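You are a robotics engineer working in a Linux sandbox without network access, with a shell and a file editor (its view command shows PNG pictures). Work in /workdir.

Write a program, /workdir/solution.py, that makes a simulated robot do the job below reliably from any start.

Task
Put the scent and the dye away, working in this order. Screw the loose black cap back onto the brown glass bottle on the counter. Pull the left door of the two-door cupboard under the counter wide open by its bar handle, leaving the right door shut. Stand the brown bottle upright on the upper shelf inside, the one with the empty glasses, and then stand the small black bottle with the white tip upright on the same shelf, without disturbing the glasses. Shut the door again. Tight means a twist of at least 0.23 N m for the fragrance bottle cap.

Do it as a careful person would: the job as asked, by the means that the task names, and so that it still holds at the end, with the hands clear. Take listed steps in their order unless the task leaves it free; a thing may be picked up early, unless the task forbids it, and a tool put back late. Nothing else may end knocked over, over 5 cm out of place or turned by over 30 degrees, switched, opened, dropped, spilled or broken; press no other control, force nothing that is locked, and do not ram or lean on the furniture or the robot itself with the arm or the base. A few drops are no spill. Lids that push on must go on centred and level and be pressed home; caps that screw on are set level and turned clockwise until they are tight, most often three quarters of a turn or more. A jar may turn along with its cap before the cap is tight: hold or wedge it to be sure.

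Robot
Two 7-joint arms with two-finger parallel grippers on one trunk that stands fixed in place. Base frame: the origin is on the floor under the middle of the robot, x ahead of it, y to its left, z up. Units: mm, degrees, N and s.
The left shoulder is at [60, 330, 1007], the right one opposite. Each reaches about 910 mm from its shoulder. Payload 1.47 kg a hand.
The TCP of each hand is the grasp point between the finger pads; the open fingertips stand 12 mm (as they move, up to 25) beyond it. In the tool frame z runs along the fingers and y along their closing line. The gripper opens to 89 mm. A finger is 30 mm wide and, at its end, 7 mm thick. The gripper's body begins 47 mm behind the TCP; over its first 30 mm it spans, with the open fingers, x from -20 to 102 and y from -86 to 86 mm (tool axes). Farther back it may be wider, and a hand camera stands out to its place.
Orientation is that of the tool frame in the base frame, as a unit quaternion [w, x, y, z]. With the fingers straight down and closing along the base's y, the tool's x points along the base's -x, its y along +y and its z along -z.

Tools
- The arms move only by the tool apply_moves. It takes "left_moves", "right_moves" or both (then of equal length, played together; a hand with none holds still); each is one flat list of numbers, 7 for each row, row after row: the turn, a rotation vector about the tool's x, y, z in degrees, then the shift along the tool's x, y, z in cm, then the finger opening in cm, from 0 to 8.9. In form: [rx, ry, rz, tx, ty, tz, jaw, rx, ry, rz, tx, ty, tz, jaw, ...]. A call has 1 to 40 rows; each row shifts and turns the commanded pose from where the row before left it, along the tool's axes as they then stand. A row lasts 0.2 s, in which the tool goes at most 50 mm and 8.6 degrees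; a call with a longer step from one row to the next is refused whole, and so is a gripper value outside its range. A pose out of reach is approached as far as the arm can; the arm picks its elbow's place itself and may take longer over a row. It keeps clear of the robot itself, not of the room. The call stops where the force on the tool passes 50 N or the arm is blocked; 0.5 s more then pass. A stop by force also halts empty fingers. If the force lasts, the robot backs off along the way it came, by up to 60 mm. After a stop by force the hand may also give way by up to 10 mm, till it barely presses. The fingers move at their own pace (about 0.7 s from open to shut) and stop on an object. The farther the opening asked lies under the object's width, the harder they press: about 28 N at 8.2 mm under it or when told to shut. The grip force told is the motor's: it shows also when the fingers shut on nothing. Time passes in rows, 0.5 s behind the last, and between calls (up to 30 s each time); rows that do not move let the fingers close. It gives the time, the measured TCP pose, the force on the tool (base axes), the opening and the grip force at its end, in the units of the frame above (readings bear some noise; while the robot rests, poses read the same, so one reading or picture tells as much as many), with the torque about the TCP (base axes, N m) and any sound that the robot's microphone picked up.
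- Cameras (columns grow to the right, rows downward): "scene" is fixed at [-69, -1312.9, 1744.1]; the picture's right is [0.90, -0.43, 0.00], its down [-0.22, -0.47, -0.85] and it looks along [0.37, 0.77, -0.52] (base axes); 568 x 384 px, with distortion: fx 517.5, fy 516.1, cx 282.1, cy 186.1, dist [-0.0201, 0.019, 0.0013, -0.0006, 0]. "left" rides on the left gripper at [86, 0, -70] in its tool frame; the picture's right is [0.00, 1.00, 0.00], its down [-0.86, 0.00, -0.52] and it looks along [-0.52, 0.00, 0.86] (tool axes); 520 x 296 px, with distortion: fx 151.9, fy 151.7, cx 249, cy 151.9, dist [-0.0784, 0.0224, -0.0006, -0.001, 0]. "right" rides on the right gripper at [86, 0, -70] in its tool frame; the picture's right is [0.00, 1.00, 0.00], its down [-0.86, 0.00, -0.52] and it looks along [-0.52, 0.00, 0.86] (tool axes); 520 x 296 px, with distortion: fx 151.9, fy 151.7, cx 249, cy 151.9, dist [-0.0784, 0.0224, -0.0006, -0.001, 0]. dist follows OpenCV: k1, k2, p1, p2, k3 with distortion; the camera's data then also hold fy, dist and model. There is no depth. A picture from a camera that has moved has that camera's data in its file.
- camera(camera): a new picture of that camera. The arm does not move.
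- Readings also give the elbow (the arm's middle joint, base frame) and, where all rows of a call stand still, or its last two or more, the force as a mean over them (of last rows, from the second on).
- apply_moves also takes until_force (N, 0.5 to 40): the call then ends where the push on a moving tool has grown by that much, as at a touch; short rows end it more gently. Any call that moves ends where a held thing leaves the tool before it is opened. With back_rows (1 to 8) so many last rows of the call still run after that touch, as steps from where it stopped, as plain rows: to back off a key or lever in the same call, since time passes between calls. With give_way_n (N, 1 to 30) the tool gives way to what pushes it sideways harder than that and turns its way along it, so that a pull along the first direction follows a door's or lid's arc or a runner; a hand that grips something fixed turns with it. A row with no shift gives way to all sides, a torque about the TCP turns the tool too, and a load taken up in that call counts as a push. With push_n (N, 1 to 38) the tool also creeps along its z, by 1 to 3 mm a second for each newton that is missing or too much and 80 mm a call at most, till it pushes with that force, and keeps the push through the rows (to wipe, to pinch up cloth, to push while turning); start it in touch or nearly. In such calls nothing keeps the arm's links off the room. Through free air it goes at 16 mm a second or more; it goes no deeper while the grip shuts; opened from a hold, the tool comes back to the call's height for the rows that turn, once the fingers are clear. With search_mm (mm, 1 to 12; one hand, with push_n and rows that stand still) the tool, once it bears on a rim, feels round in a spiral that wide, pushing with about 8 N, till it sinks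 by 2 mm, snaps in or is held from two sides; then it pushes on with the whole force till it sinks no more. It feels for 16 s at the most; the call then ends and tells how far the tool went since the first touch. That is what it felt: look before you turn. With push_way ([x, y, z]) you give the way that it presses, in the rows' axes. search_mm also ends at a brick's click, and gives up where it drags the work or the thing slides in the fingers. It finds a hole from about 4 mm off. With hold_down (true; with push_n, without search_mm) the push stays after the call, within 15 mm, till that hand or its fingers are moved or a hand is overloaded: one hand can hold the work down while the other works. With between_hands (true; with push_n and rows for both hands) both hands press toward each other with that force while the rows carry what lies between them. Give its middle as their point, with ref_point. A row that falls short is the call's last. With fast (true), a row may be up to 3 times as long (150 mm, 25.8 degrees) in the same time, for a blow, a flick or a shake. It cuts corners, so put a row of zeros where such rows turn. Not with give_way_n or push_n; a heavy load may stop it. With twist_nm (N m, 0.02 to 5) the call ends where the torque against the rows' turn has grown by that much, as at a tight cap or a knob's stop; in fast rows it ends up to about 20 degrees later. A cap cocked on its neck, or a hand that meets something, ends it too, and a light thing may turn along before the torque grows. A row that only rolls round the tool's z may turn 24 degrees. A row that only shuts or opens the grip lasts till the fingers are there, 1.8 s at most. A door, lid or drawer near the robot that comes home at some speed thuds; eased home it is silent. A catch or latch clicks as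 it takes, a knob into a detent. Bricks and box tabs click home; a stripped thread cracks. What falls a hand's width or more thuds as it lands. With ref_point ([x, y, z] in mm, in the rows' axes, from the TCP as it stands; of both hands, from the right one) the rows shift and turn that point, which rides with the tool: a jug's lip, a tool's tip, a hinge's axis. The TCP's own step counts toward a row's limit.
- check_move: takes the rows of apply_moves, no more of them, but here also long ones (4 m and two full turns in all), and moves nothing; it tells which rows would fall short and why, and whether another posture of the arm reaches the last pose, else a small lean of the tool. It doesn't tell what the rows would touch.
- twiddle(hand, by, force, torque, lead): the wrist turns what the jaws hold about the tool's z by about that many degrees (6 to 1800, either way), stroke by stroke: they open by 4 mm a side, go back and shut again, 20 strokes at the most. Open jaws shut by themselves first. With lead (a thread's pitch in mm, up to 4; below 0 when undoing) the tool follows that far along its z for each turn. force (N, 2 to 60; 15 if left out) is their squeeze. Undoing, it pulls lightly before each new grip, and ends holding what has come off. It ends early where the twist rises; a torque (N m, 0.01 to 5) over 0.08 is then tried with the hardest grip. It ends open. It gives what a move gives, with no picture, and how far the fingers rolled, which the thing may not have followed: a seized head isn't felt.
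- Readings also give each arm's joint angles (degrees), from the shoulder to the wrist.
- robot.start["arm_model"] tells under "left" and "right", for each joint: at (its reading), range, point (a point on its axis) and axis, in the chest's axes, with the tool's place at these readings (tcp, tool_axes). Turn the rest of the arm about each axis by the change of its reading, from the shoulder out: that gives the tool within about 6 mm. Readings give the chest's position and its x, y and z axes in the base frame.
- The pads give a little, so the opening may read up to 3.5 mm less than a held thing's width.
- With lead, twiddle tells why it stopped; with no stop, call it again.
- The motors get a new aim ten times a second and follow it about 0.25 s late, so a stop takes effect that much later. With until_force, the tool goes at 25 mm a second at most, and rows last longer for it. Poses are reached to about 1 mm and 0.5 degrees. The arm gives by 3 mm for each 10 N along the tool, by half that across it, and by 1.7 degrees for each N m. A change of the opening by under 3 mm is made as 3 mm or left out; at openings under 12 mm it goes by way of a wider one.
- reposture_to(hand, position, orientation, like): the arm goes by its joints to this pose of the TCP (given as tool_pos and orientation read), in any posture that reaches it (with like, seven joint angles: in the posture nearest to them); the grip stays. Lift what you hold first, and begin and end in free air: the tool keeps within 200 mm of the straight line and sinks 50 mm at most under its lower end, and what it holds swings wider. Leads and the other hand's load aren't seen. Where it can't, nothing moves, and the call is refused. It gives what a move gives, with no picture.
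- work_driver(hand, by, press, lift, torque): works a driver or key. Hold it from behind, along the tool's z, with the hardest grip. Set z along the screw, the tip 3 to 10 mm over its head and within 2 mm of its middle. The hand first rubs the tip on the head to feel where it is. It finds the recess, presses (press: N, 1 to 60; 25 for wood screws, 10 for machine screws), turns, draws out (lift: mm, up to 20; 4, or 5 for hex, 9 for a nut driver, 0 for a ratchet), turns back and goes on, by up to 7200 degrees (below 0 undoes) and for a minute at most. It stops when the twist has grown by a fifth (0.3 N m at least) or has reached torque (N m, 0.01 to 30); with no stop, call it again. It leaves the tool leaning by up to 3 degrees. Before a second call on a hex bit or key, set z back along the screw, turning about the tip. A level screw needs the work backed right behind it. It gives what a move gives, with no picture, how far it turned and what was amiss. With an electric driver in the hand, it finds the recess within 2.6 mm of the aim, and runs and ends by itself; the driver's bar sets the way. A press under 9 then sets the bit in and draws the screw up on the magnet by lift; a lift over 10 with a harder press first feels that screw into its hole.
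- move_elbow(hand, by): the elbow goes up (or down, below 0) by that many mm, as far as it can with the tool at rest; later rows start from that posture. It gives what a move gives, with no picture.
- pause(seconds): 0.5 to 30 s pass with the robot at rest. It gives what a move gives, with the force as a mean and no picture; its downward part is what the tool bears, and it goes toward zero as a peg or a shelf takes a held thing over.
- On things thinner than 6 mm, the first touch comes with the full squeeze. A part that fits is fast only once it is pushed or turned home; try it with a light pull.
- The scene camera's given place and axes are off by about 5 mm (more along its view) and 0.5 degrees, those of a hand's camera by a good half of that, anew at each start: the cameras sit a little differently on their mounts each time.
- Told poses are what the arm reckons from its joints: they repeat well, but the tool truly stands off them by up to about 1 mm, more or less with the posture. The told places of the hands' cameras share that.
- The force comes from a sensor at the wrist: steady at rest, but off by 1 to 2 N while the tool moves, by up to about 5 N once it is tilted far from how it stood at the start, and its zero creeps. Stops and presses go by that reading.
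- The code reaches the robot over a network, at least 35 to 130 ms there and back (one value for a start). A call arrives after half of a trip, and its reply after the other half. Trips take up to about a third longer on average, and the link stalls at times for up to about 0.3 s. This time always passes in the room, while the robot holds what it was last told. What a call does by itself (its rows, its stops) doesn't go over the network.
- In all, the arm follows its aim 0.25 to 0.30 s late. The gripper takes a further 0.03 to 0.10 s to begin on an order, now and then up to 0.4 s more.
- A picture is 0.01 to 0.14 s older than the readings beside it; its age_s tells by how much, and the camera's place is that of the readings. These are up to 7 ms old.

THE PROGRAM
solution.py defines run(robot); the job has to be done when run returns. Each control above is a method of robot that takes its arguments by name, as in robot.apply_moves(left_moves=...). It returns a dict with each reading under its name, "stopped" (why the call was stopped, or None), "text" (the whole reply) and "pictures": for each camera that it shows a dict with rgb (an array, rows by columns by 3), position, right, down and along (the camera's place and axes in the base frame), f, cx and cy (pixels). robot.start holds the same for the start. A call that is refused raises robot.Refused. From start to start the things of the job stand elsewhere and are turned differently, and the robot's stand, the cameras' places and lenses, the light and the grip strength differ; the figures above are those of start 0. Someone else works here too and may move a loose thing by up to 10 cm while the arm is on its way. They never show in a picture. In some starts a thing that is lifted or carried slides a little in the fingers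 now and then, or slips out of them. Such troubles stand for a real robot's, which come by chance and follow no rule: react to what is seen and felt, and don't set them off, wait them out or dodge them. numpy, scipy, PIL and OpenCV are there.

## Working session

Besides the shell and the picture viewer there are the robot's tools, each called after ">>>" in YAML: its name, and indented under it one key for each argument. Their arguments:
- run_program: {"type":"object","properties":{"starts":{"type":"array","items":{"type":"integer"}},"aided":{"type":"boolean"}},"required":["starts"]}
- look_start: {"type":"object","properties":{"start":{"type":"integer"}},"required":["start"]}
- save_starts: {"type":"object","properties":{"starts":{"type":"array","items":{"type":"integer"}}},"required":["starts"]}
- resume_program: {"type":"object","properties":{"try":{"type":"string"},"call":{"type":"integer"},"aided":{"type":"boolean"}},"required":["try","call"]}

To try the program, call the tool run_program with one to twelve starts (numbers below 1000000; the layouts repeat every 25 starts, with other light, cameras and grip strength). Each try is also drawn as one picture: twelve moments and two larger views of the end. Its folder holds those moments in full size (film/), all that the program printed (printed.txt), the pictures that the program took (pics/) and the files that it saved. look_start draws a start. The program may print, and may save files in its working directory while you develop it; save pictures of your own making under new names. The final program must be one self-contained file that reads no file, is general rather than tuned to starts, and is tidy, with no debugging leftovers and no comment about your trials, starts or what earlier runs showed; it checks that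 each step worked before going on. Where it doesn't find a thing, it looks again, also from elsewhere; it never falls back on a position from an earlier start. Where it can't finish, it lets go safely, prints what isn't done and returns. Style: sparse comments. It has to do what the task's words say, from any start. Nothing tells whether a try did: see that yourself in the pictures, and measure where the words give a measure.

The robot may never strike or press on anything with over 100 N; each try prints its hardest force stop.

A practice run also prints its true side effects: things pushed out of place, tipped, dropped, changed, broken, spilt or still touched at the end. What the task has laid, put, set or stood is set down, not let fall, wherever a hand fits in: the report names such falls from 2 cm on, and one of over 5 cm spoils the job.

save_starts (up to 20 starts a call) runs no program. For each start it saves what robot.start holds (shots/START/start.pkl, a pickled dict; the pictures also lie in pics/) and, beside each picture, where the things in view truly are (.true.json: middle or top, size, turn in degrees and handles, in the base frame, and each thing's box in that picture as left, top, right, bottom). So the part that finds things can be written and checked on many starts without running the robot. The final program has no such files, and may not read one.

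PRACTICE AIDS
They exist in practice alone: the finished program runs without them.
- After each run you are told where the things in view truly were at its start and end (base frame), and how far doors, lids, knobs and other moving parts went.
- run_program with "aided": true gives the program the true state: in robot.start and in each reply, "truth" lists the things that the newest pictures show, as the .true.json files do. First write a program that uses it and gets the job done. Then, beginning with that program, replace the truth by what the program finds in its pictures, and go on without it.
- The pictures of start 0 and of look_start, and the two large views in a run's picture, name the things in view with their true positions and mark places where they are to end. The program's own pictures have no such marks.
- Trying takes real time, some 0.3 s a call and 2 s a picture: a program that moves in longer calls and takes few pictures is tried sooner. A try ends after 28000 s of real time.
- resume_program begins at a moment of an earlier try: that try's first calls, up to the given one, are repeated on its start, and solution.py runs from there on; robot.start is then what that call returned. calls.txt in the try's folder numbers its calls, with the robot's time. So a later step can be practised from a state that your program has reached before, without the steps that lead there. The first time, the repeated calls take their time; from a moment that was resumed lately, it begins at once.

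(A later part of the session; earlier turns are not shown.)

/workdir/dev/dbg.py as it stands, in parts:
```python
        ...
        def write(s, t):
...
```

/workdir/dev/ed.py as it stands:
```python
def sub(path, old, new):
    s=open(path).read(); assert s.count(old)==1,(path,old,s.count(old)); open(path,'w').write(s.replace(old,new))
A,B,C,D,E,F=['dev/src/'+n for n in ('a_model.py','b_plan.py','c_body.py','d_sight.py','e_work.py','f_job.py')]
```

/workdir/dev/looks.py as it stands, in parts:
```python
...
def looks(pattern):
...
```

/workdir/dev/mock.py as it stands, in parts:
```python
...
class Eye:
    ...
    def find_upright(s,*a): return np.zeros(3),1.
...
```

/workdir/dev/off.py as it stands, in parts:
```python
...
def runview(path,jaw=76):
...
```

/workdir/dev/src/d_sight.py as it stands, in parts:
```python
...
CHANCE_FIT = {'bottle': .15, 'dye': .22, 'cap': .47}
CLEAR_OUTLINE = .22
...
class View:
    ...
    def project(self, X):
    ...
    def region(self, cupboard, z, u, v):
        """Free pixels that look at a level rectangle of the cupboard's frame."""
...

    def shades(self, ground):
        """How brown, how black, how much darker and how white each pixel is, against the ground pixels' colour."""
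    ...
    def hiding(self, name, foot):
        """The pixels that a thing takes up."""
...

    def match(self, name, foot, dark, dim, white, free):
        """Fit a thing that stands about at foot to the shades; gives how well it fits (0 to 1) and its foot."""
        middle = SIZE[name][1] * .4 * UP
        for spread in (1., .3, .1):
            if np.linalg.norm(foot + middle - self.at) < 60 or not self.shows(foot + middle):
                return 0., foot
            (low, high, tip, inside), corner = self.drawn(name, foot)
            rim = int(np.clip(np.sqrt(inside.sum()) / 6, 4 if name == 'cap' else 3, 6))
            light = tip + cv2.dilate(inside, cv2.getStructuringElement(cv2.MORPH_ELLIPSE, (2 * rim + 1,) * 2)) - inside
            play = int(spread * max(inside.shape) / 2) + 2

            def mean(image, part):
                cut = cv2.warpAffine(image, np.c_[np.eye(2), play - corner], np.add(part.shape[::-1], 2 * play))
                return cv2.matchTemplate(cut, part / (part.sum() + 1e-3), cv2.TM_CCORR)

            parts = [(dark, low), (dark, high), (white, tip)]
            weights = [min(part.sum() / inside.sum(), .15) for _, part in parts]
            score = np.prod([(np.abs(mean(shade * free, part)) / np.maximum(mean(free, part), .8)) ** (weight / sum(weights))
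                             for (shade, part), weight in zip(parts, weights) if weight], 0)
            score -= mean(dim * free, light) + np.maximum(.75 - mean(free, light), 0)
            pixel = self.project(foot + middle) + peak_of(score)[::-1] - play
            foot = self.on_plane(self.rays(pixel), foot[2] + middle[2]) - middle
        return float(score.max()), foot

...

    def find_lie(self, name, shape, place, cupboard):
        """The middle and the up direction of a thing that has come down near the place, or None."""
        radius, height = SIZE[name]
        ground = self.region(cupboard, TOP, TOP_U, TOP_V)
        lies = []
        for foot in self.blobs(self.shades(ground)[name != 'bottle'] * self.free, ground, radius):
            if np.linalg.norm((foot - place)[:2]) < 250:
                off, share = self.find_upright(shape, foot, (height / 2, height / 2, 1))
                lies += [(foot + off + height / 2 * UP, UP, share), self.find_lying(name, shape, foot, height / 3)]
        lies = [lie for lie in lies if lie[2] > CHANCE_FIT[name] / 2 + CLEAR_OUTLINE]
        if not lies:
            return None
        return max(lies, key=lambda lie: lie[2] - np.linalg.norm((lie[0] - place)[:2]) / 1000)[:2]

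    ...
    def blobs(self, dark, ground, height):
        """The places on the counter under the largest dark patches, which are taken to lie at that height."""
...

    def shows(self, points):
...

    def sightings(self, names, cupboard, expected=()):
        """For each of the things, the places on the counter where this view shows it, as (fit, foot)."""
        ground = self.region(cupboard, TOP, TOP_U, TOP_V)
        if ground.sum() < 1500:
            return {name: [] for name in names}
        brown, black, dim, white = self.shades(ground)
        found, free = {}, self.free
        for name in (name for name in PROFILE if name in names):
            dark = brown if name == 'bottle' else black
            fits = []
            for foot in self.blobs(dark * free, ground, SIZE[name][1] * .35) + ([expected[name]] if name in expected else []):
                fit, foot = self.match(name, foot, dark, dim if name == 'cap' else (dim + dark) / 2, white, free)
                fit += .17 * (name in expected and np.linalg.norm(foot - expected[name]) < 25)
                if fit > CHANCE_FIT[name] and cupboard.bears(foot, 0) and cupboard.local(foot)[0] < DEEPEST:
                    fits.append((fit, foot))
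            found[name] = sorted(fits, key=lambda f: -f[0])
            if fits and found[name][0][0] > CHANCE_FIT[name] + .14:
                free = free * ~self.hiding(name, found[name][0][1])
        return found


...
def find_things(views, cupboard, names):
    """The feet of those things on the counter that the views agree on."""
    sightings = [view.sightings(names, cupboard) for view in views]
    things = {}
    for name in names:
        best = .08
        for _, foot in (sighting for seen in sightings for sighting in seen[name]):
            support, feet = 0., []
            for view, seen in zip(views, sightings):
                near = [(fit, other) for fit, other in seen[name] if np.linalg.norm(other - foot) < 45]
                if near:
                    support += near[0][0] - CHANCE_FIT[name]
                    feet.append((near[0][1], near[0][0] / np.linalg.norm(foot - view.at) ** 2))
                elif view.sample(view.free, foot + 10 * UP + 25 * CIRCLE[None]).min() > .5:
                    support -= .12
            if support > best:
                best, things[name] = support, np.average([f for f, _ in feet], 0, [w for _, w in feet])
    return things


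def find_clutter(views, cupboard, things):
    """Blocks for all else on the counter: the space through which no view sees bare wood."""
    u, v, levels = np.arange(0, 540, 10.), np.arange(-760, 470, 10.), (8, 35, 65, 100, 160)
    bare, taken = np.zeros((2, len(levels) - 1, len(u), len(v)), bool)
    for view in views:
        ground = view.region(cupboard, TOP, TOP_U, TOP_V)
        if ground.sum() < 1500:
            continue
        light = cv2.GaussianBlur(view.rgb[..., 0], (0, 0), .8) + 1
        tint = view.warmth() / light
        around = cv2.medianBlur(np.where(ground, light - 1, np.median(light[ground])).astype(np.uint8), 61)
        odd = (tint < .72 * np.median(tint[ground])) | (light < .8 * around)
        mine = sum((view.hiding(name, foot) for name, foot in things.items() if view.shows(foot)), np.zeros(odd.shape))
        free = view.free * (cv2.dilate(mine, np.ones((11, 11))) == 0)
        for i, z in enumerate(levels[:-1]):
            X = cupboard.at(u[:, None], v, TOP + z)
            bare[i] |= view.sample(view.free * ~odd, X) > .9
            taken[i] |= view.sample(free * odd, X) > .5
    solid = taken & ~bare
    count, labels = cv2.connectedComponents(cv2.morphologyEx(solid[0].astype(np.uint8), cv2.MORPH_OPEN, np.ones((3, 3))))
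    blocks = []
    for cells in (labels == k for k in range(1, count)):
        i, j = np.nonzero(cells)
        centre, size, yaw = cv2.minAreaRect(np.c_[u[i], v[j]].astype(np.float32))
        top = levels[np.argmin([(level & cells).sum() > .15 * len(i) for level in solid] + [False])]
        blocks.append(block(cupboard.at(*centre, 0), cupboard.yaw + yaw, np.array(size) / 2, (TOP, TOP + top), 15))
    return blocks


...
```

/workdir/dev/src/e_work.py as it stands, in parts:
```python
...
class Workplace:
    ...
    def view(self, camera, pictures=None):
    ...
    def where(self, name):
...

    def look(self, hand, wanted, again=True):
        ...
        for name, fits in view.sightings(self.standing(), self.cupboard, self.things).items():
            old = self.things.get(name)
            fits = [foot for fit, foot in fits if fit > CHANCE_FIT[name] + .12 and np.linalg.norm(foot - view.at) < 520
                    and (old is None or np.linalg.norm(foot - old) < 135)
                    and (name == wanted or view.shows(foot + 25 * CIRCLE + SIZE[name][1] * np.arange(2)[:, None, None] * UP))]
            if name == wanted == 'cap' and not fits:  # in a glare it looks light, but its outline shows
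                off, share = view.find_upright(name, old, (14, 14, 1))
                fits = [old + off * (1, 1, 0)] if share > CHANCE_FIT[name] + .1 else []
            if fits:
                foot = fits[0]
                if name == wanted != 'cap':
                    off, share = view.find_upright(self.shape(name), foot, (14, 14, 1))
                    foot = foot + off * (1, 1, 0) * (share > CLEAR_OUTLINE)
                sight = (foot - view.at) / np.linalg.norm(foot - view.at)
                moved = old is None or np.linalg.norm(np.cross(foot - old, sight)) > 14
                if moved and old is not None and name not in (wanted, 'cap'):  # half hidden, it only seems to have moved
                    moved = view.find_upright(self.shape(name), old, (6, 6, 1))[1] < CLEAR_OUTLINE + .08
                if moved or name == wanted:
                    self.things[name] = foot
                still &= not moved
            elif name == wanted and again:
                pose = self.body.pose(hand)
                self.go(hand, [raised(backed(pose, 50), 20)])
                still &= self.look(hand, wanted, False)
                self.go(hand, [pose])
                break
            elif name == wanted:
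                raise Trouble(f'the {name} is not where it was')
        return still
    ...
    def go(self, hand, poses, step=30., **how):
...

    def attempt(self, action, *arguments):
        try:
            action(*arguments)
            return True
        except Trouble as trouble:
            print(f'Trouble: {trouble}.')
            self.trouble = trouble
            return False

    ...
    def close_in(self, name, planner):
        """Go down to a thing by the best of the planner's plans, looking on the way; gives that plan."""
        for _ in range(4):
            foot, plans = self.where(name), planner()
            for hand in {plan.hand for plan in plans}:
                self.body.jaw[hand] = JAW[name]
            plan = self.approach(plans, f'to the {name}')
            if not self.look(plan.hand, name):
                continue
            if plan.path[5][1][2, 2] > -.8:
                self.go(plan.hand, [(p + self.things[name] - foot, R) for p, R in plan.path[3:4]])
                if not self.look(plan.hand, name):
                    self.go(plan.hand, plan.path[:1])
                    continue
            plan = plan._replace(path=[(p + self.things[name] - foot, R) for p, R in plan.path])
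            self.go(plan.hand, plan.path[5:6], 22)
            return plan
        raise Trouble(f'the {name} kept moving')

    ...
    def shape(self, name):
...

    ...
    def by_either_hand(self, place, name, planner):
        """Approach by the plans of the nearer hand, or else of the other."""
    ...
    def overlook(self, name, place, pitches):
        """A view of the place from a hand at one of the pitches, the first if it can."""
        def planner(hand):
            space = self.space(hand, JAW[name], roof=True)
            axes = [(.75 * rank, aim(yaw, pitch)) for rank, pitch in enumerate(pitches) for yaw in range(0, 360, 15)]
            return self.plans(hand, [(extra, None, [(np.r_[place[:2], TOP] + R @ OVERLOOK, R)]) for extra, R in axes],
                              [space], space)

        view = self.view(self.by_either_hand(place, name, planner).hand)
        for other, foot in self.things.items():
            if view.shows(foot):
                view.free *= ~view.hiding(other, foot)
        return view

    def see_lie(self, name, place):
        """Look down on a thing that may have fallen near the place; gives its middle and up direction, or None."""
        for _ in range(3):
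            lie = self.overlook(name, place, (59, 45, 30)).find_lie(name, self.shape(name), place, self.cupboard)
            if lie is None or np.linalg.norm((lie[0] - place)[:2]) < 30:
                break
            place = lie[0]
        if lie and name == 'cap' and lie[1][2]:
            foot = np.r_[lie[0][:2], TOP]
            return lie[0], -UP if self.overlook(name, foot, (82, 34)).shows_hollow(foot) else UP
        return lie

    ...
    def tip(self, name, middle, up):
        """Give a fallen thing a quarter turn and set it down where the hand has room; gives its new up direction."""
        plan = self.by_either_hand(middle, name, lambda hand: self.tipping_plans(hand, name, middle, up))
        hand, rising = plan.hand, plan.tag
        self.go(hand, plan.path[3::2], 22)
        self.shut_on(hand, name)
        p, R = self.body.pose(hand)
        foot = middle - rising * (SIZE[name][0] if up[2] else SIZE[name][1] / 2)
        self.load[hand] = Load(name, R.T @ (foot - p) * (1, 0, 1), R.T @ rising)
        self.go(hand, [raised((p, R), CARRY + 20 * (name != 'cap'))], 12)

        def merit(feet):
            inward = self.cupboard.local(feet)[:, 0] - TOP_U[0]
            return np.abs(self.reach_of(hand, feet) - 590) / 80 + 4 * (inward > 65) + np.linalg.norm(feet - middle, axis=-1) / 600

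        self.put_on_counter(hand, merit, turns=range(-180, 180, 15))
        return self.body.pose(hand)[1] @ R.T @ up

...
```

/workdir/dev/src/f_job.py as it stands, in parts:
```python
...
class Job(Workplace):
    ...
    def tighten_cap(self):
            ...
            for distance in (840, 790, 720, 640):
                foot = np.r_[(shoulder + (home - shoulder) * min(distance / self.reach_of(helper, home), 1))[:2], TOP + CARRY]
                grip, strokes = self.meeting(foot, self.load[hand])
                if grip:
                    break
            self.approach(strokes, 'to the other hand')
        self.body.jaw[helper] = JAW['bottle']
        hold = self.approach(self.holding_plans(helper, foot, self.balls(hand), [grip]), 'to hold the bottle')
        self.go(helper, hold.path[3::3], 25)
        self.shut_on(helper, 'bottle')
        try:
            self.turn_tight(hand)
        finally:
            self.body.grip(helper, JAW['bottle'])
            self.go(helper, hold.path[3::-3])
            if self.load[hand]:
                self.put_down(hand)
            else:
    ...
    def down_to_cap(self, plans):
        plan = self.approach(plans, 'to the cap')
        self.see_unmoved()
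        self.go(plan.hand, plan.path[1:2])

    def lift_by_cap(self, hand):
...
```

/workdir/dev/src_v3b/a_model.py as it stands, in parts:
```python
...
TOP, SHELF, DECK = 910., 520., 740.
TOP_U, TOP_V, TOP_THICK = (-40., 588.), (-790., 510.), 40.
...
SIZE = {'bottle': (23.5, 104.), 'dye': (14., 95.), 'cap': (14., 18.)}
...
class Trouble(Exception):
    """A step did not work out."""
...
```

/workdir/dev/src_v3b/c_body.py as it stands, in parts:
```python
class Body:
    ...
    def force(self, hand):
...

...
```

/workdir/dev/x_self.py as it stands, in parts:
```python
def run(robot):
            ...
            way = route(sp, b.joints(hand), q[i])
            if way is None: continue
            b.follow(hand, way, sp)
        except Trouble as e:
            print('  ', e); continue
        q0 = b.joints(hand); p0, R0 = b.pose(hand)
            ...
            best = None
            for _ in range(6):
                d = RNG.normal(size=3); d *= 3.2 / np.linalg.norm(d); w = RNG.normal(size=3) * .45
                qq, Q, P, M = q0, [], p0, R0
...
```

```bash
cd /workdir && for s in 131 143; do echo == $s; grep -v "^   fit\|^   #" runs/045_start$s/log.txt | cut -c1-150 | sed -n 1,26p; done; echo == 134;  n=$(grep -n "X shift stow dye" runs/045_start134/log.txt | cut -d: -f1); sed -n "$n,\$p" runs/045_start134/log.txt | grep -v "^   fit" | cut -c1-150 | sed -n 1,22p
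```

```text
== 131
    true 0 B[645, -240, 960]/0 D[710, -163, 954]/0
  > right to look over the counter n208 cost 0.3 lead True tag  q [  80.  -32.  -42.  106.  -27.   84. -128.] dev 0.5
    true r B[645, -240, 960]/0 D[710, -163, 954]/0 C[710, -220, 919]/0
    true s B[645, -240, 960]/0 D[710, -163, 954]/0 C[710, -220, 919]/0
  > left to look over the counter n217 cost 0.3 lead True tag  q [  41.  -21.   -5.  108.   -2.   78. -148.] dev 0.2
    true l B[645, -240, 960]/0 D[710, -163, 954]/0 C[710, -220, 919]/0
    true s B[645, -240, 960]/0 D[710, -163, 954]/0 C[710, -220, 919]/0
   survey (array([617.1, 164.4,   0. ]), 0.5) {'bottle': [645.2, -247.9], 'dye': [715.5, -167.1], 'cap': [698.6, -230.6]}
X shift survey bottle [-33.  59.   0.]
X shift survey cap [  4. -88.   0.]
  > left to park the left hand n292 cost 0.3 lead True tag  q [  22.  -33.  -15.   97.   -9.  115. -125.] dev 0.8
  > right to the bottle n576 cost 1.1 lead True tag [74. 28.] q [ 92. -37. -89. 114.  29.  53. -92.] dev 1.4
    true r B[645, -240, 960]/0 D[710, -163, 954]/0 C[710, -220, 919]/0
   look 9 bottle {'bottle': [640.8, -242.3], 'dye': [715.5, -167.1], 'cap': [702.3, -318.2]}
  > right to the bottle n488 cost 0.9 lead True tag [69. 28.] q [ 92. -38. -92. 110.  27.  52. -90.] dev 0.5
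    true r B[645, -240, 960]/0 D[710, -163, 954]/0 C[710, -220, 919]/0
   look 11 bottle {'bottle': [641.1, -241.2], 'dye': [715.5, -167.1], 'cap': [706.0, -220.9]}
  > right to the bottle n612 cost 1.0 lead True tag [59. 28.] q [ 80. -35. -81. 121.  33.  39. -88.] dev 1.1
    true r B[645, -240, 960]/0 D[710, -163, 954]/0 C[710, -220, 919]/0
   look 13 bottle {'bottle': [640.7, -240.1], 'dye': [715.5, -167.1], 'cap': [706.0, -220.9]}
    true r B[645, -240, 960]/0 D[710, -163, 954]/0 C[710, -220, 919]/0
   look 15 bottle {'bottle': [641.5, -239.7], 'dye': [717.5, -146.4], 'cap': [706.0, -220.9]}
  > right to the bottle n609 cost 0.9 lead True tag [59. 28.] q [ 80. -34. -81. 121.  34.  40. -89.] dev 0.1
    true r B[645, -240, 960]/0 D[710, -163, 954]/0 C[710, -220, 919]/0
   look 18 bottle {'bottle': [640.7, -240.3], 'dye': [706.2, -161.2], 'cap': [706.0, -220.9]}
Trouble: the bottle kept moving.
== 143
    true 0 B[736, -106, 960]/0 D[759, 80, 954]/0
   survey (array([619.9, 229.9,   0. ]), 0.3) {'bottle': [746.5, -108.2], 'dye': [756.2, 75.7], 'cap': [704.1, -172.9]}
X shift survey bottle [-95.  -9.   0.]
X shift survey cap [-24. -94.   0.]
  > left to park the left hand n292 cost 0.3 lead True tag  q [  21.  -33.  -15.   97.   -9.  115. -126.] dev 0.4
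  > right to the bottle n213 cost 1.5 lead True tag 90 q [  28.   39.  -17.   45.   11.   97. -120.] dev 2.9
    true r B[736, -106, 960]/0 D[759, 80, 954]/0 C[710, -170, 919]/0
   look 3 bottle {'bottle': [732.3, -105.6], 'dye': [756.2, 75.7], 'cap': [705.3, -168.6]}
Trouble: no way was found to the bottle.
    true s B[736, -106, 960]/0 D[759, 80, 954]/0 C[710, -170, 919]/0
    true l B[736, -106, 960]/0 D[759, 80, 954]/0 C[710, -170, 919]/0
    true r B[736, -106, 960]/0 D[759, 80, 954]/0 C[710, -170, 919]/0
   survey (array([619.9, 229.9,   0. ]), 0.3) {'bottle': [732.7, -105.9], 'dye': [755.4, 78.3], 'cap': [705.5, -168.6]}
  > right to the bottle n292 cost 1.2 lead True tag [78. 28.] q [  -1.   31.   -4.   76.   67.   77. -102.] dev 2.1
    true r B[736, -106, 960]/0 D[759, 80, 954]/0 C[710, -170, 919]/0
   look 8 bottle {'bottle': [733.5, -103.7], 'dye': [755.4, 78.3], 'cap': [705.5, -168.6]}
    true r B[736, -106, 960]/0 D[759, 80, 954]/0 C[710, -170, 919]/0
   look 10 bottle {'bottle': [734.6, -103.0], 'dye': [755.4, 78.3], 'cap': [705.5, -168.6]}
    true r B[734, -105, 960]/0 D[759, 80, 954]/0 C[710, -170, 919]/0
    true r B[734, -104, 983]/0 D[759, 80, 954]/0 C[710, -170, 919]/0
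  > right to set the bottle down n300 cost 1.3 lead True tag [ 688. -320.  910.] q [ -10.   28.   -9.   94.   71.   75. -119.] dev 0.7
    true r B[687, -322, 985]/0 D[759, 80, 954]/0 C[710, -170, 919]/0
    true r B[687, -321, 960]/0 D[759, 80, 954]/0 C[710, -170, 919]/0
    true r B[687, -321, 960]/0 D[759, 80, 954]/0 C[710, -170, 919]/0
  > right to the cap n352 cost 1.3 lead True tag [34. 76.] q [ 21.  24. -13.  71.  12.  72. -27.] dev 1.2
    true r B[687, -321, 960]/0 D[759, 80, 954]/0 C[710, -170, 919]/0
== 134
X shift stow dye [28. 89.  0.]
   #165 t411.3 apply_ r21  p[569.7, 181.2, 1072.9] F[0.9, -0.2, 0.9] T[0.01, 0.16, -0.01] w57.8/0 
  > right to the dye n263 cost 2.8 lead True tag [-9. 28.] q [ 64.  32.  -8.  76. -63.  60.  95.] dev 2.9
    true r B[648, -86, 569]/0 D[611, 80, 954]/0
   #167 t412.9 apply_ r3  p[526.4, 188.1, 1116.7] F[1.1, -0.2, 0.8] T[0.03, 0.17, 0.0] w57.8/0 
    true r B[648, -86, 569]/0 D[611, 80, 954]/0
   look 168 dye {'dye': [639.7, 167.5], 'bottle': [649.4, -85.9]}
   look 168 dye {'dye': [639.7, 167.5], 'bottle': [649.4, -85.9]}
Trouble: the dye is not where it was.
    true s B[648, -86, 569]/0 D[611, 80, 954]/0
    true l B[648, -86, 569]/0 D[611, 80, 954]/0
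    true r B[648, -86, 569]/0 D[611, 80, 954]/0
   survey (array([574.9, 228.2,   0. ]), -0.3) {'dye': [613.7, 94.2], 'bottle': [649.4, -85.9]}
   #172 t442.6 apply_ r3  p[539.2, 85.3, 1075.2] F[1.3, -0.2, 1.2] T[-0.02, 0.23, 0.03] w57.8/0 
  > right to the dye n290 cost 2.4 lead True tag [ 7. 20.] q [ 59.   6. -10. 115. -94.  38. 114.] dev 0.5
    true r B[648, -86, 569]/0 D[611, 80, 954]/0
   look 173 dye {'dye': [609.2, 82.0], 'bottle': [649.4, -85.9]}
   #174 t444.9 apply_ r4  p[534.4, 71.9, 975.2] F[1.3, -0.2, 1.3] T[-0.02, 0.24, 0.05] w57.8/0 
    true r B[648, -86, 569]/0 D[611, 80, 954]/0
   look 175 dye {'dye': [610.7, 81.5], 'bottle': [649.4, -85.9]}
   #176 t447.9 apply_ r4  p[610.4, 80.6, 947.7] F[1.1, -0.5, 1.4] T[-0.01, 0.24, 0.07] w57.8/0 
   #177 t449.1 apply_ r1  p[610.4, 80.6, 947.8] F[1.0, -0.3, 1.4] T[-0.01, 0.23, 0.05] w26.2/28 
```

```bash
cd /workdir && n=$(grep -n "D\[.*\]/[1-9]" runs/045_start125/log.txt | head -1 | cut -d: -f1); sed -n "$((n-42)),$((n+3))p" runs/045_start125/log.txt | cut -c1-200
```

```text
   #21 t47.0 apply_ r14  p[654.1, -123.5, 1075.6] F[0.0, -0.3, -0.3] T[0.04, -0.01, 0.0] w75.6/0 
  > right to the bottle n220 cost 1.5 lead True tag 90 q [  42.   47.  -58.   43.   40.  103. -130.] dev 1.3
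    true r B[654, -124, 960]/0 D[605, -20, 954]/0 C[660, -270, 919]/0
   fit open bottle [-1.8  2.   0.4] 0.48
   look 22 bottle {'dye': [603.6, -20.7], 'cap': [580.1, -216.4], 'bottle': [653.1, -123.3]}
   #23 t49.5 apply_ r5  p[653.1, -123.4, 976.2] F[-0.3, 0.1, 0.0] T[-0.03, -0.05, 0.0] w75.6/0 
   #24 t51.3 apply_ r1  p[653.1, -123.0, 975.5] F[-0.1, -0.2, -0.4] T[-0.01, -0.01, 0.0] w45.2/28 
   #25 t52.5 apply_ r1  p[653.1, -122.9, 975.5] F[0.0, -0.1, 0.0] T[0.0, -0.01, 0.0] w75.6/0 
   #26 t54.1 apply_ r5  p[654.1, -122.3, 975.9] F[0.2, -0.1, -0.5] T[0.02, 0.02, -0.01] w75.6/0 
   #27 t55.9 apply_ r1  p[653.8, -122.6, 975.5] F[0.2, -0.3, -0.4] T[0.03, 0.01, 0.0] w46.8/28 
   #28 t57.1 apply_ r1  p[653.8, -122.6, 975.5] F[-0.1, 0.0, -0.6] T[0.0, -0.02, 0.0] w76.4/0 
   #29 t58.6 apply_ r4  p[653.7, -122.3, 1085.8] F[0.2, -0.6, 0.0] T[0.07, 0.02, 0.0] w76.4/0 
   #30 t62.5 apply_ r10  p[579.5, -217.6, 1074.5] F[0.1, -0.3, -0.1] T[0.03, 0.0, 0.0] w48.4/0 
  > right to the cap n181 cost 1.2 lead True tag 90 q [ 72.  42. -92.  83.  43.  97. -15.] dev 2.2
    true r B[653, -123, 960]/0 D[605, -20, 954]/0 C[660, -270, 919]/0
   look 31 cap {'dye': [603.6, -20.7], 'cap': [659.7, -269.2], 'bottle': [653.3, -123.2]}
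   #32 t67.0 apply_ r10  p[659.8, -268.4, 1074.6] F[-0.4, 0.3, -0.3] T[-0.04, -0.05, -0.01] w48.0/0 
  > right to the cap n236 cost 1.1 lead True tag 90 q [ 43.  52. -86.  57.  56. 106.  27.] dev 0.8
    true r B[653, -123, 960]/0 D[605, -20, 954]/0 C[660, -270, 919]/0
   look 33 cap {'dye': [603.6, -20.7], 'cap': [660.1, -270.2], 'bottle': [653.3, -123.2]}
   #34 t69.7 apply_ r7  p[660.1, -270.2, 938.0] F[-0.2, -0.3, -0.3] T[0.03, -0.03, 0.0] w48.4/0 
   #35 t70.7 apply_ r1  p[660.2, -270.1, 938.1] F[-0.1, 0.0, -0.3] T[0.0, -0.02, 0.0] w27.2/28 
   #36 t71.7 apply_ r1  p[660.3, -270.1, 938.1] F[0.0, -0.1, -0.1] T[0.0, 0.0, 0.0] w47.6/0 
   #37 t73.3 apply_ r5  p[660.3, -270.1, 938.5] F[0.0, -0.4, -0.5] T[0.06, 0.0, 0.0] w47.6/0 
   #38 t74.5 apply_ r1  p[660.3, -270.1, 937.8] F[-0.1, -0.3, -0.3] T[0.03, -0.03, 0.0] w27.2/28 
   #39 t75.7 apply_ r3  p[660.4, -270.7, 961.8] F[-0.1, 0.2, -0.6] T[-0.03, -0.02, 0.0] w27.2/28 
   #40 t77.1 apply_ r4  p[660.1, -269.4, 1068.3] F[0.2, 0.0, -0.3] T[0.01, 0.02, -0.01] w27.2/28 
   #41 t81.7 apply_ r4  p[654.0, -125.1, 1067.6] F[-0.2, -0.2, -0.2] T[0.01, -0.04, 0.01] w27.2/28 
  > right to the neck n118 cost 0.7 lead True tag 279.0 q [ 47.  59. -90.  45.  67. 112. 133.] dev 0.6
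    true r B[653, -123, 960]/0 D[605, -20, 954]/0 C[654, -125, 1049]/0
   fit open bottle [-0.7 -1.1 -0.5] 0.43
   look 42 bottle {'dye': [603.6, -20.7], 'bottle': [652.8, -123.0]}
   #43 t83.5 apply_ r2  p[652.7, -122.1, 1052.2] F[0.1, -0.3, -0.3] T[0.02, 0.01, 0.0] w27.2/28 
   #44 t84.5 pause r {'seconds': 0.5} p[652.6, -121.9, 1052.3] F[0.0, -0.1, -0.3] T[0.01, 0.0, 0.0] w27.2/28 
   #45 t85.4 apply_ r1  p[652.6, -121.9, 1052.3] F[-0.1, -0.2, -0.2] T[0.02, -0.03, 0.0] w27.2/28 
   #46 t87.7 apply_ r14 {'until_force': 3.0} p[652.9, -122.4, 1037.8] F[-0.1, 0.1, 0.4] T[0.0, 0.0, 0.0] w27.2/28 stopped in row 9 (right hand): the force on the tool changed by as muc
X release at [ 652.9 -122.4 1037.8] 0.0
   #47 t88.7 apply_ r1  p[652.9, -122.5, 1037.7] F[-0.2, 0.1, -0.1] T[-0.02, -0.03, 0.0] w47.6/0 
   #48 t89.5 apply_ r1  p[652.5, -120.5, 1062.3] F[-0.4, 0.7, -0.6] T[-0.06, -0.03, 0.0] w47.6/0 
   #49 t90.7 apply_ r1  p[653.2, -122.1, 1062.3] F[-0.2, -0.1, -0.3] T[0.01, -0.04, 0.0] w0.0/23 
Trouble: the cap slipped out of the fingers.
   #50 t91.8 apply_ r1  p[653.2, -122.1, 1062.3] F[-0.2, -0.1, -0.3] T[0.0, -0.03, 0.0] w24.8/0 
    true s B[653, -123, 960]/0 D[605, -20, 954]/0 C[653, -122, 1014]/10
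    true l B[653, -123, 960]/0 D[605, -20, 954]/0 C[653, -122, 1014]/10
    true r B[653, -123, 960]/0 D[605, -20, 954]/0 C[653, -122, 1014]/10
   #54 t95.5 apply_ r7  p[462.5, -212.7, 1177.3] F[-0.1, -0.7, -1.1] T[0.1, -0.06, 0.03] w88.8/0 
```

```bash
cd /workdir && n=$(grep -n "D\[[^]]*\]/[1-9]" runs/045_start125/log.txt | head -1 | cut -d: -f1); sed -n "$((n-24)),$((n+3))p" runs/045_start125/log.txt | cut -c1-200
```

```text
    true r B[653, -123, 960]/0 D[605, -20, 954]/0 C[653, -122, 1014]/10
   fit cap [0.4 7.2 0.5] 0.3
   fit cap [  -4.     5.8 -161.3] 0.34
   fit cap [-9.  -6.  -0.6] 0.76
   fit cap [ 6.   6.  36.8] 0.08
   fit cap [2.9 8.9 0.5] 0.37
   fit cap [   2.4    6.  -105.9] 0.21
   #71 t132.1 apply_ r10  p[639.1, -9.4, 1087.4] F[-0.3, -0.4, -0.3] T[0.04, -0.07, 0.01] w48.0/0 
  > right to the cap n268 cost 0.7 lead True tag  q [ 55.  53. -75.  42.  55. 100.  -3.] dev 1.3
    true r B[653, -123, 960]/0 D[605, -20, 954]/0 C[653, -122, 1014]/10
   fit cap [ 0.1 -1.  -0.6] 0.48
   #73 t138.9 apply_ r28  p[594.1, -38.4, 1074.0] F[-0.6, -0.6, -0.4] T[0.07, -0.12, -0.02] w48.0/0 
  > right to the cap n117 cost 1.5 lead True tag [-1. -1.  0.] q [ 75.  53. -94.  72.  64.  99. 119.] dev 1.6
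   #74 t140.9 apply_ r7  p[603.0, -27.5, 955.7] F[-2.3, -1.9, 22.1] T[0.29, -0.26, -0.07] w48.0/0 
   #75 t141.9 apply_ r1  p[603.0, -27.0, 955.6] F[-0.8, -0.8, 21.8] T[0.36, -0.22, 0.0] w26.4/28 
   #76 t143.2 apply_ r3  p[601.4, -25.1, 963.1] F[-0.2, -0.3, -0.9] T[0.05, -0.05, -0.02] w26.4/28 
   #77 t150.7 apply_ r28  p[564.7, -541.9, 953.0] F[-3.3, -2.5, -3.9] T[0.35, -0.53, 0.04] w26.0/28 
  > right to set the cap down n219 cost 3.7 lead True tag [ 596. -523.  910.] q [  24.   59.  -84.  130.  128.  120. -125.] dev 7.2
   #78 t152.9 apply_ r11 {'until_force': 4.0} p[565.0, -540.9, 931.4] F[-3.0, -2.7, -3.1] T[0.36, -0.54, 0.06] w26.0/28 stopped in row 8 (right hand): the force on the tool changed by as muc
   #79 t153.9 apply_ r1  p[564.3, -541.8, 931.3] F[-3.0, -2.3, -3.5] T[0.34, -0.51, 0.04] w48.0/0 
   #80 t155.1 apply_ r3  p[505.1, -576.3, 944.9] F[-2.5, -2.6, -3.8] T[0.37, -0.54, 0.12] w48.0/0 
   #81 t156.7 apply_ r5  p[496.8, -582.3, 1074.9] F[-2.9, -2.6, -3.9] T[0.38, -0.55, 0.07] w48.0/0 
   #82 t160.3 apply_ r10  p[562.2, -531.8, 1086.9] F[-1.6, -1.5, -1.7] T[0.21, -0.35, 0.08] w48.0/0 
  > right to the cap n282 cost 0.4 lead True tag  q [  31.   80. -127.  107.  103.  123.  -82.] dev 0.2
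    true r B[653, -124, 960]/0 D[568, -542, 923]/92 C[653, -124, 1009]/0
   fit cap [-4.4 -8.3 -0.8] 0.41
   fit cap [ -4.5  -6.  -74.5] 0.29
Trouble: the cap was not found.
```

```bash
cd /workdir && n=$(grep -n "D\[[^]]*\]/[1-9]" runs/045_start125/log.txt | head -1 | cut -d: -f1); sed -n "$((n-75)),$((n-24))p" runs/045_start125/log.txt | grep -v "^    true" | cut -c1-150; for s in 127 131 134 143 147; do echo == $s; grep -A40 "X release" runs/045_start$s/log.txt | grep "survey\|true r\|Trouble" | tail -n 4 | cut -c1-150; done
```

```text
   #36 t71.7 apply_ r1  p[660.3, -270.1, 938.1] F[0.0, -0.1, -0.1] T[0.0, 0.0, 0.0] w47.6/0 
   #37 t73.3 apply_ r5  p[660.3, -270.1, 938.5] F[0.0, -0.4, -0.5] T[0.06, 0.0, 0.0] w47.6/0 
   #38 t74.5 apply_ r1  p[660.3, -270.1, 937.8] F[-0.1, -0.3, -0.3] T[0.03, -0.03, 0.0] w27.2/28 
   #39 t75.7 apply_ r3  p[660.4, -270.7, 961.8] F[-0.1, 0.2, -0.6] T[-0.03, -0.02, 0.0] w27.2/28 
   #40 t77.1 apply_ r4  p[660.1, -269.4, 1068.3] F[0.2, 0.0, -0.3] T[0.01, 0.02, -0.01] w27.2/28 
   #41 t81.7 apply_ r4  p[654.0, -125.1, 1067.6] F[-0.2, -0.2, -0.2] T[0.01, -0.04, 0.01] w27.2/28 
  > right to the neck n118 cost 0.7 lead True tag 279.0 q [ 47.  59. -90.  45.  67. 112. 133.] dev 0.6
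   fit open bottle [-0.7 -1.1 -0.5] 0.43
   look 42 bottle {'dye': [603.6, -20.7], 'bottle': [652.8, -123.0]}
   #43 t83.5 apply_ r2  p[652.7, -122.1, 1052.2] F[0.1, -0.3, -0.3] T[0.02, 0.01, 0.0] w27.2/28 
   #44 t84.5 pause r {'seconds': 0.5} p[652.6, -121.9, 1052.3] F[0.0, -0.1, -0.3] T[0.01, 0.0, 0.0] w27.2/28 
   #45 t85.4 apply_ r1  p[652.6, -121.9, 1052.3] F[-0.1, -0.2, -0.2] T[0.02, -0.03, 0.0] w27.2/28 
   #46 t87.7 apply_ r14 {'until_force': 3.0} p[652.9, -122.4, 1037.8] F[-0.1, 0.1, 0.4] T[0.0, 0.0, 0.0] w27.2/28 stopped in row 9 (right hand): the f
X release at [ 652.9 -122.4 1037.8] 0.0
   #47 t88.7 apply_ r1  p[652.9, -122.5, 1037.7] F[-0.2, 0.1, -0.1] T[-0.02, -0.03, 0.0] w47.6/0 
   #48 t89.5 apply_ r1  p[652.5, -120.5, 1062.3] F[-0.4, 0.7, -0.6] T[-0.06, -0.03, 0.0] w47.6/0 
   #49 t90.7 apply_ r1  p[653.2, -122.1, 1062.3] F[-0.2, -0.1, -0.3] T[0.01, -0.04, 0.0] w0.0/23 
Trouble: the cap slipped out of the fingers.
   #50 t91.8 apply_ r1  p[653.2, -122.1, 1062.3] F[-0.2, -0.1, -0.3] T[0.0, -0.03, 0.0] w24.8/0 
   #54 t95.5 apply_ r7  p[462.5, -212.7, 1177.3] F[-0.1, -0.7, -1.1] T[0.1, -0.06, 0.03] w88.8/0 
  > right to look over the counter n217 cost 0.5 lead True tag  q [  94.   60. -135.  102.   57.  109.  136.] dev 0.7
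   #57 t102.2 apply_ l20  p[390.4, 70.5, 1176.9] F[-0.3, -0.1, -0.8] T[0.02, -0.06, 0.03] w88.8/0 
  > left to look over the counter n178 cost 0.4 lead True tag  q [  5. -23.  24. 107.  12.  79. -10.] dev 1.4
   #60 t106.2 apply_ r6  p[636.5, -163.9, 1178.1] F[-0.8, -1.3, -1.5] T[0.18, -0.23, 0.08] w88.8/0 
  > right to look over the counter n164 cost 0.2 lead True tag  q [  79.   54. -113.   86.   71.   87.  115.] dev 0.2
   #63 t111.2 apply_ l5  p[532.5, -41.1, 1177.3] F[-0.4, 0.1, 0.0] T[-0.01, -0.07, 0.05] w88.8/0 
  > left to look over the counter n140 cost 0.5 lead True tag  q [ 7.  3. 32. 91. -2. 56.  1.] dev 0.5
   survey (array([572.4, 127. ,   0. ]), 0.3) {'dye': [619.0, 25.1], 'bottle': [656.2, -118.3]}
   #66 t118.3 apply_ l14  p[311.1, 371.2, 1246.2] F[0.4, -0.6, -1.2] T[0.1, 0.06, -0.01] w88.8/0 
  > left to park the left hand n343 cost 0.4 lead True tag  q [-15. -31.   3.  97.   2. 114.  28.] dev 0.9
   #67 t124.6 apply_ r24  p[627.5, -96.1, 1086.0] F[-0.6, -0.6, -1.5] T[-0.02, -0.17, 0.11] w48.0/0 
  > right to the cap n261 cost 0.3 lead True tag  q [  82.   65. -103.   76.   47.   85.   42.] dev 1.0
   fit cap [ 8.3 -2.   0.2] 0.33
   fit cap [   3.6   -1.5 -148.8] 0.57
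   fit cap [-8.2 -0.6 -0.9] 0.16
   fit cap [ -2.7  -5.3 -36.2] 0.14
   #69 t127.5 apply_ r3  p[573.6, -5.3, 1086.6] F[-0.6, -0.9, -1.7] T[0.04, -0.2, 0.11] w48.0/0 
  > right to the cap n272 cost 0.2 lead True tag  q [  95.   65. -103.   81.   47.   81.   37.] dev 0.1
== 127
    true r B[608, -29, 960]/0 D[717, 80, 954]/0 C[612, -23, 1014]/35
   survey (array([573.1, 223. ,   0. ]), 0.3) {'dye': [720.2, 81.0], 'bottle': [610.2, -26.5]}
    true r B[608, -29, 960]/0 D[717, 80, 954]/0 C[612, -23, 1014]/35
Trouble: the cap was not found.
== 131
   survey (array([617.1, 164.4,   0. ]), 0.5) {'dye': [704.4, -165.2], 'bottle': [617.0, -50.4]}
    true r B[623, -48, 960]/0 D[710, -163, 954]/0 C[623, -48, 1009]/0
Trouble: the cap was not found.
    true r B[623, -48, 960]/0 D[710, -163, 954]/0 C[623, -48, 1009]/0
== 134
    true r B[574, -279, 960]/0 D[611, 80, 954]/0 C[732, -320, 919]/0
   survey (array([574.2, 228.7,   0. ]), -0.3) {'dye': [611.9, 78.7], 'bottle': [570.8, -280.3], 'cap': [726.4, -319.2]}
    true r B[574, -279, 960]/0 D[611, 80, 954]/0 C[732, -320, 919]/0
    true r B[574, -279, 960]/0 D[611, 80, 954]/0 C[732, -320, 919]/0
== 143
   survey (array([619.9, 229.9,   0. ]), 0.3) {'dye': [757.8, 80.0], 'bottle': [689.3, -319.9]}
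    true r B[689, -319, 960]/0 D[759, 80, 954]/0 C[696, -321, 1014]/38
Trouble: the cap was not found.
    true r B[689, -319, 960]/0 D[759, 80, 954]/0 C[696, -321, 1014]/38
== 147
    true r B[636, -104, 960]/0 D[553, -20, 954]/0 C[642, -102, 1014]/32
   survey (array([571.1, 125.2,   0. ]), 0.0) {'dye': [552.5, -18.7], 'bottle': [635.6, -102.3]}
    true r B[636, -104, 960]/0 D[553, -20, 954]/0 C[642, -102, 1014]/32
Trouble: the cap was not found.
```

```bash
cd /workdir && cat > /tmp/t14.py <<'E'
import sys; sys.argv=['x']
exec(open('dev/looks.py').read().split("if __name__")[0])
L=looks('runs/045_start125'); k=[i for i,d in enumerate(L) if d['next'].startswith('   survey')][0]
tiles=[]
for d in L[k-10:k+1]:
    v=runview(d['pic'],88.); cup=d['cup']
    s=v.sightings(['bottle','dye','cap'],cup)
    print(d['pic'][-9:],{n:[(round(f,2),p[:2].round().tolist()) for f,p in x[:2]] for n,x in s.items()})
    c=d['T']['D'][0]; x,y=v.project(c).astype(int); k2=50
    im=np.pad(v.rgb,((200,200),(200,200),(0,0)))[max(y+200-k2,0):,max(x+200-k2,0):][:2*k2,:2*k2]
    tiles.append(cv2.resize(im,(240,240),interpolation=cv2.INTER_CUBIC).clip(0,255).astype(np.uint8) if im.size else np.zeros((240,240,3),np.uint8))
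while len(tiles)%6: tiles.append(0*tiles[0])
Image.fromarray(np.vstack([np.hstack(tiles[i:i+6]) for i in range(0,len(tiles),6)])).save('/tmp/m.png')
E
python3 /tmp/t14.py; grep -n "def runview" -A14 dev/off.py
```

```text
064_scene {'bottle': [(0.75, [670.0, -80.0]), (0.75, [670.0, -80.0])], 'dye': [(0.8, [619.0, 25.0]), (0.67, [881.0, 138.0])], 'cap': [(0.63, [942.0, 204.0])]}
/065_left {'bottle': [], 'dye': [], 'cap': [(0.54, [640.0, -55.0])]}
066_right {'bottle': [(0.46, [654.0, -122.0])], 'dye': [(0.84, [604.0, -20.0])], 'cap': []}
068_right {'bottle': [(0.58, [655.0, -121.0])], 'dye': [(0.78, [605.0, -19.0])], 'cap': []}
069_scene {'bottle': [(0.78, [670.0, -80.0]), (0.78, [670.0, -80.0])], 'dye': [(0.8, [619.0, 25.0]), (0.7, [752.0, 388.0])], 'cap': [(0.51, [757.0, 392.0])]}
/072_left {'bottle': [], 'dye': [(0.59, [610.0, -24.0]), (0.59, [610.0, -24.0])], 'cap': []}
073_scene {'bottle': [(0.77, [670.0, -80.0]), (0.77, [670.0, -80.0])], 'dye': [(0.8, [619.0, 25.0]), (0.7, [753.0, 387.0])], 'cap': [(0.53, [757.0, 390.0])]}
075_right {'bottle': [(0.52, [653.0, -122.0])], 'dye': [(0.82, [604.0, -21.0])], 'cap': []}
076_scene {'bottle': [(0.77, [670.0, -80.0]), (0.77, [670.0, -80.0])], 'dye': [(0.81, [619.0, 25.0])], 'cap': []}
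/078_left {'bottle': [(0.44, [660.0, -128.0]), (0.43, [660.0, -128.0])], 'dye': [(0.43, [610.0, -21.0]), (0.36, [649.0, -440.0])], 'cap': []}
079_scene {'bottle': [(0.75, [670.0, -80.0]), (0.75, [670.0, -80.0])], 'dye': [(0.8, [619.0, 25.0])], 'cap': []}
23:def runview(path,jaw=76):
24-    d=json.load(open(path+'.json')); d['rgb']=np.array(Image.open(path+'.png').convert('RGB'))
25-    if 'scene' in path: return View(d,[])
26-    A=np.array([d['right'],d['down'],d['along']]); R=A.T@CAM_AXES; p=np.array(d['position'])-R@(86,0,-70)
27-    own=np.vstack([np.array(PALM)+(0,0,0,3),finger_balls(jaw),[(0,y,-64,24) for y in range(-40,41,10)]])
28-    return View(d,np.c_[p+own[:,:3]@R.T,own[:,3]])
```

View /tmp/m.png

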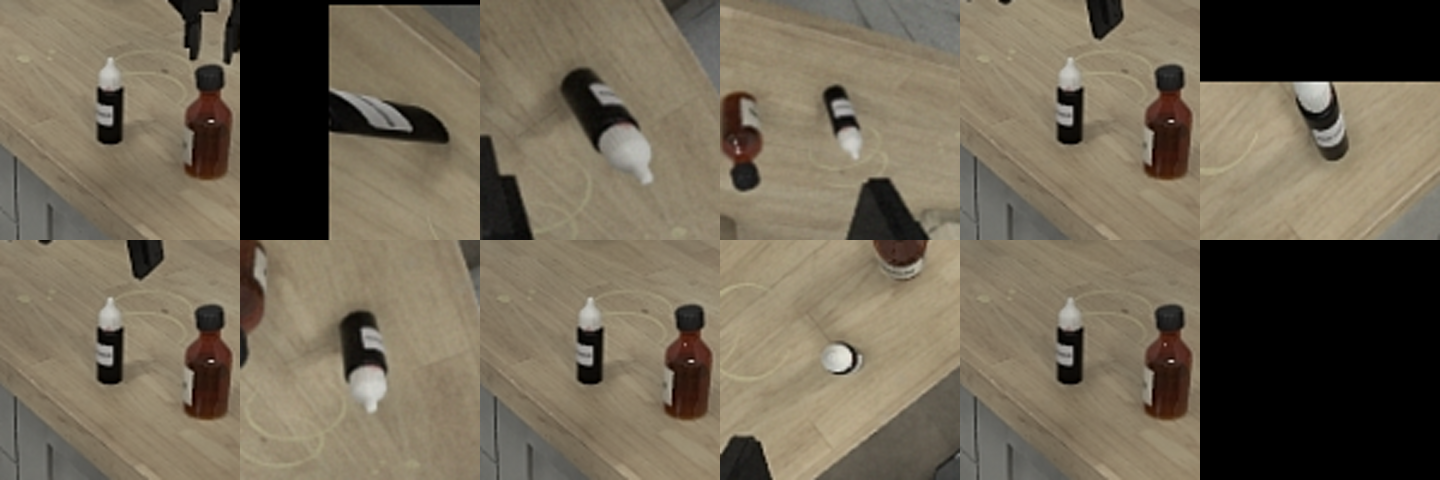

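```bash
cd /workdir && python3 - <<'E'
exec(open('dev/ed.py').read())
sub(D, """                near = [(fit, other) for fit, other in seen[name] if np.linalg.norm(other - foot) < 45]
""", """                play = max(45, .045 * np.linalg.norm(foot - view.at))
                near = [(fit, other) for fit, other in seen[name] if np.linalg.norm(other - foot) < play]
""")
sub(D, """    def find_lie(self, name, shape, place, cupboard):
        \"\"\"The middle and the up direction of a thing that has come down near the place, or None.\"\"\"
        radius, height = SIZE[name]
        ground = self.region(cupboard, TOP, TOP_U, TOP_V)
        lies = []
        for foot in self.blobs(self.shades(ground)[name != 'bottle'] * self.free, ground, radius):
""", """    def find_lie(self, name, shape, place, cupboard, others):
        \"\"\"The middle and the up direction of a thing that has come down near the place among the others, or None.\"\"\"
        radius, height = SIZE[name]
        ground = self.region(cupboard, TOP, TOP_U, TOP_V)
        lies = []
        for foot in self.blobs(self.shades(ground)[name != 'bottle'] * self.beside(others, 7), ground, radius):
""")
sub(D, """        lies = [lie for lie in lies if lie[2] > CHANCE_FIT[name] / 2 + CLEAR_OUTLINE]
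""", """        lies = [lie for lie in lies if lie[2] > CHANCE_FIT[name] / 2 + CLEAR_OUTLINE
                and all(np.linalg.norm((lie[0] - foot)[:2]) > 24 for foot in others.values())]
""")
sub(D, """    def match(self, name, foot, dark, dim, white, free):""", """    def beside(self, things, margin):
        \"\"\"The free pixels that lie clear of the things.\"\"\"
        taken = sum((self.hiding(name, foot) for name, foot in things.items() if self.shows(foot)), 0 * self.free)
        return self.free * (cv2.dilate(taken, np.ones((margin, margin))) == 0)

    def match(self, name, foot, dark, dim, white, free):""")
sub(D, """        mine = sum((view.hiding(name, foot) for name, foot in things.items() if view.shows(foot)), np.zeros(odd.shape))
        free = view.free * (cv2.dilate(mine, np.ones((11, 11))) == 0)
""", """        free = view.beside(things, 11)
""")
sub(E, """        view = self.view(self.by_either_hand(place, name, planner).hand)
        for other, foot in self.things.items():
            if view.shows(foot):
                view.free *= ~view.hiding(other, foot)
        return view
""", """        return self.view(self.by_either_hand(place, name, planner).hand)
""")
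sub(E, """.find_lie(name, self.shape(name), place, self.cupboard)""", """.find_lie(name, self.shape(name), place, self.cupboard, self.things)""")
old=open(E).read()
i=old.index("            if fits:\n                foot = fits[0]"); j=old.index("            elif name == wanted and again:")
print(old[i:j])
new='''            if fits:
                foot, clear = fits[0], True
                if name != 'cap' and (name == wanted or view.tells_apart(foot, old)):
                    off, share = view.find_upright(self.shape(name), foot, (14, 14, 1) if name == wanted else (26, 26, 1))
                    clear = share > CLEAR_OUTLINE
                    foot = foot + off * (1, 1, 0) * clear
                moved = view.tells_apart(foot, old) and (clear or name == wanted)
                if moved or name == wanted:
                    self.things[name] = foot
                still &= not moved
'''
open(E,'w').write(old[:i]+new+old[j:])
sub(D, """    def sightings(self, names, cupboard, expected=()):""", """    def tells_apart(self, foot, other):
        \"\"\"Whether the other place, if any, is clearly off the line of sight to the foot.\"\"\"
        sight = foot - self.at
        return other is None or np.linalg.norm(np.cross(foot - other, sight)) > 14 * np.linalg.norm(sight)

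    def sightings(self, names, cupboard, expected=()):""")
sub(E, """    def attempt(self, action, *arguments):""", """    def reach_in(self, hand, poses):
        \"\"\"Bring the open fingers round a thing.\"\"\"
        idle = self.body.force(hand)
        self.go(hand, poses, 22)
        if np.linalg.norm(self.body.force(hand) - idle) > 10:
            raise Trouble(f'the {hand} hand met something')

    def attempt(self, action, *arguments):""")
sub(E, "            self.go(plan.hand, plan.path[5:6], 22)\n", "            self.reach_in(plan.hand, plan.path[5:6])\n")
sub(E, "        self.go(hand, plan.path[3::2], 22)\n", "        self.reach_in(hand, plan.path[3::2])\n")
sub(F, "        self.go(helper, hold.path[3::3], 25)\n", "        self.reach_in(helper, hold.path[3::3])\n")
sub(F, "        self.go(plan.hand, plan.path[1:2])\n", "        self.reach_in(plan.hand, plan.path[1:2])\n")
sub(E, """        for _ in range(4):
            foot, plans = self.where(name), planner()""", """        for _ in range(6):
            foot, plans = self.where(name), planner()""")
E
grep -h "^   #" runs/04[34]_start*/log.txt | awk '{print}' | python3 -c "
import sys,re,numpy as np
prev=None; out=[]
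for l in sys.stdin:
    m=re.search(r'apply_ ([lr])(\d*) (\{.*\})? ?p(\[.*?\]) F(\[.*?\]) .* w([\d.]+)/(\d+)',l)
    if not m: prev=None; continue
    cur=(m.group(1),np.array(eval(m.group(5))),float(m.group(6)),int(m.group(7)),m.group(2),l)
    if prev and prev[0]==cur[0] and cur[3]<3 and cur[2]>30 and eval(m.group(4))[2]<1030 and prev[3]<3: out.append((np.linalg.norm(cur[1]-prev[1]),l[:120]))
    prev=cur
out.sort(key=lambda x:-x[0])
for o in out[:8]: print(round(o[0],1),o[1].strip())
"
```

```text
            if fits:
                foot = fits[0]
                if name == wanted != 'cap':
                    off, share = view.find_upright(self.shape(name), foot, (14, 14, 1))
                    foot = foot + off * (1, 1, 0) * (share > CLEAR_OUTLINE)
                sight = (foot - view.at) / np.linalg.norm(foot - view.at)
                moved = old is None or np.linalg.norm(np.cross(foot - old, sight)) > 14
                if moved and old is not None and name not in (wanted, 'cap'):  # half hidden, it only seems to have moved
                    moved = view.find_upright(self.shape(name), old, (6, 6, 1))[1] < CLEAR_OUTLINE + .08
                if moved or name == wanted:
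                    self.things[name] = foot
                still &= not moved

2.3 #101 t207.7 apply_ r8  p[440.7, 5.1, 824.1] F[-0.2, 0.0, -0.2] T[0.01, -0.03, 0.01] w41.6/0
2.2 #89 t190.9 apply_ r9  p[439.5, -253.0, 826.2] F[0.0, 0.7, -1.0] T[-0.16, -0.09, -0.05] w41.9/0
1.5 #118 t237.2 apply_ r7  p[493.2, 215.9, 824.0] F[0.1, 0.5, -0.4] T[-0.07, 0.03, -0.03] w41.6/0
1.5 #91 t194.4 apply_ r5  p[440.1, -59.2, 876.4] F[2.8, 0.3, -1.0] T[-0.02, 0.1, -0.07] w41.9/0
1.4 #90 t192.9 apply_ r6  p[446.2, -145.6, 852.3] F[1.4, 0.7, -1.1] T[-0.1, 0.0, -0.14] w41.9/0
1.3 #4 t15.2 apply_ r3  p[820.9, -45.7, 999.1] F[0.2, 0.1, 0.6] T[-0.03, 0.1, -0.01] w76.0/0
1.3 #99 t203.7 apply_ r18  p[471.0, -23.9, 960.1] F[-0.3, 0.1, 1.1] T[0.0, 0.1, 0.01] w41.9/0
1.3 #64 t126.8 apply_ r2  p[628.4, -72.7, 1025.8] F[0.4, -0.2, 1.0] T[0.02, 0.05, 0.01] w38.5/0
```

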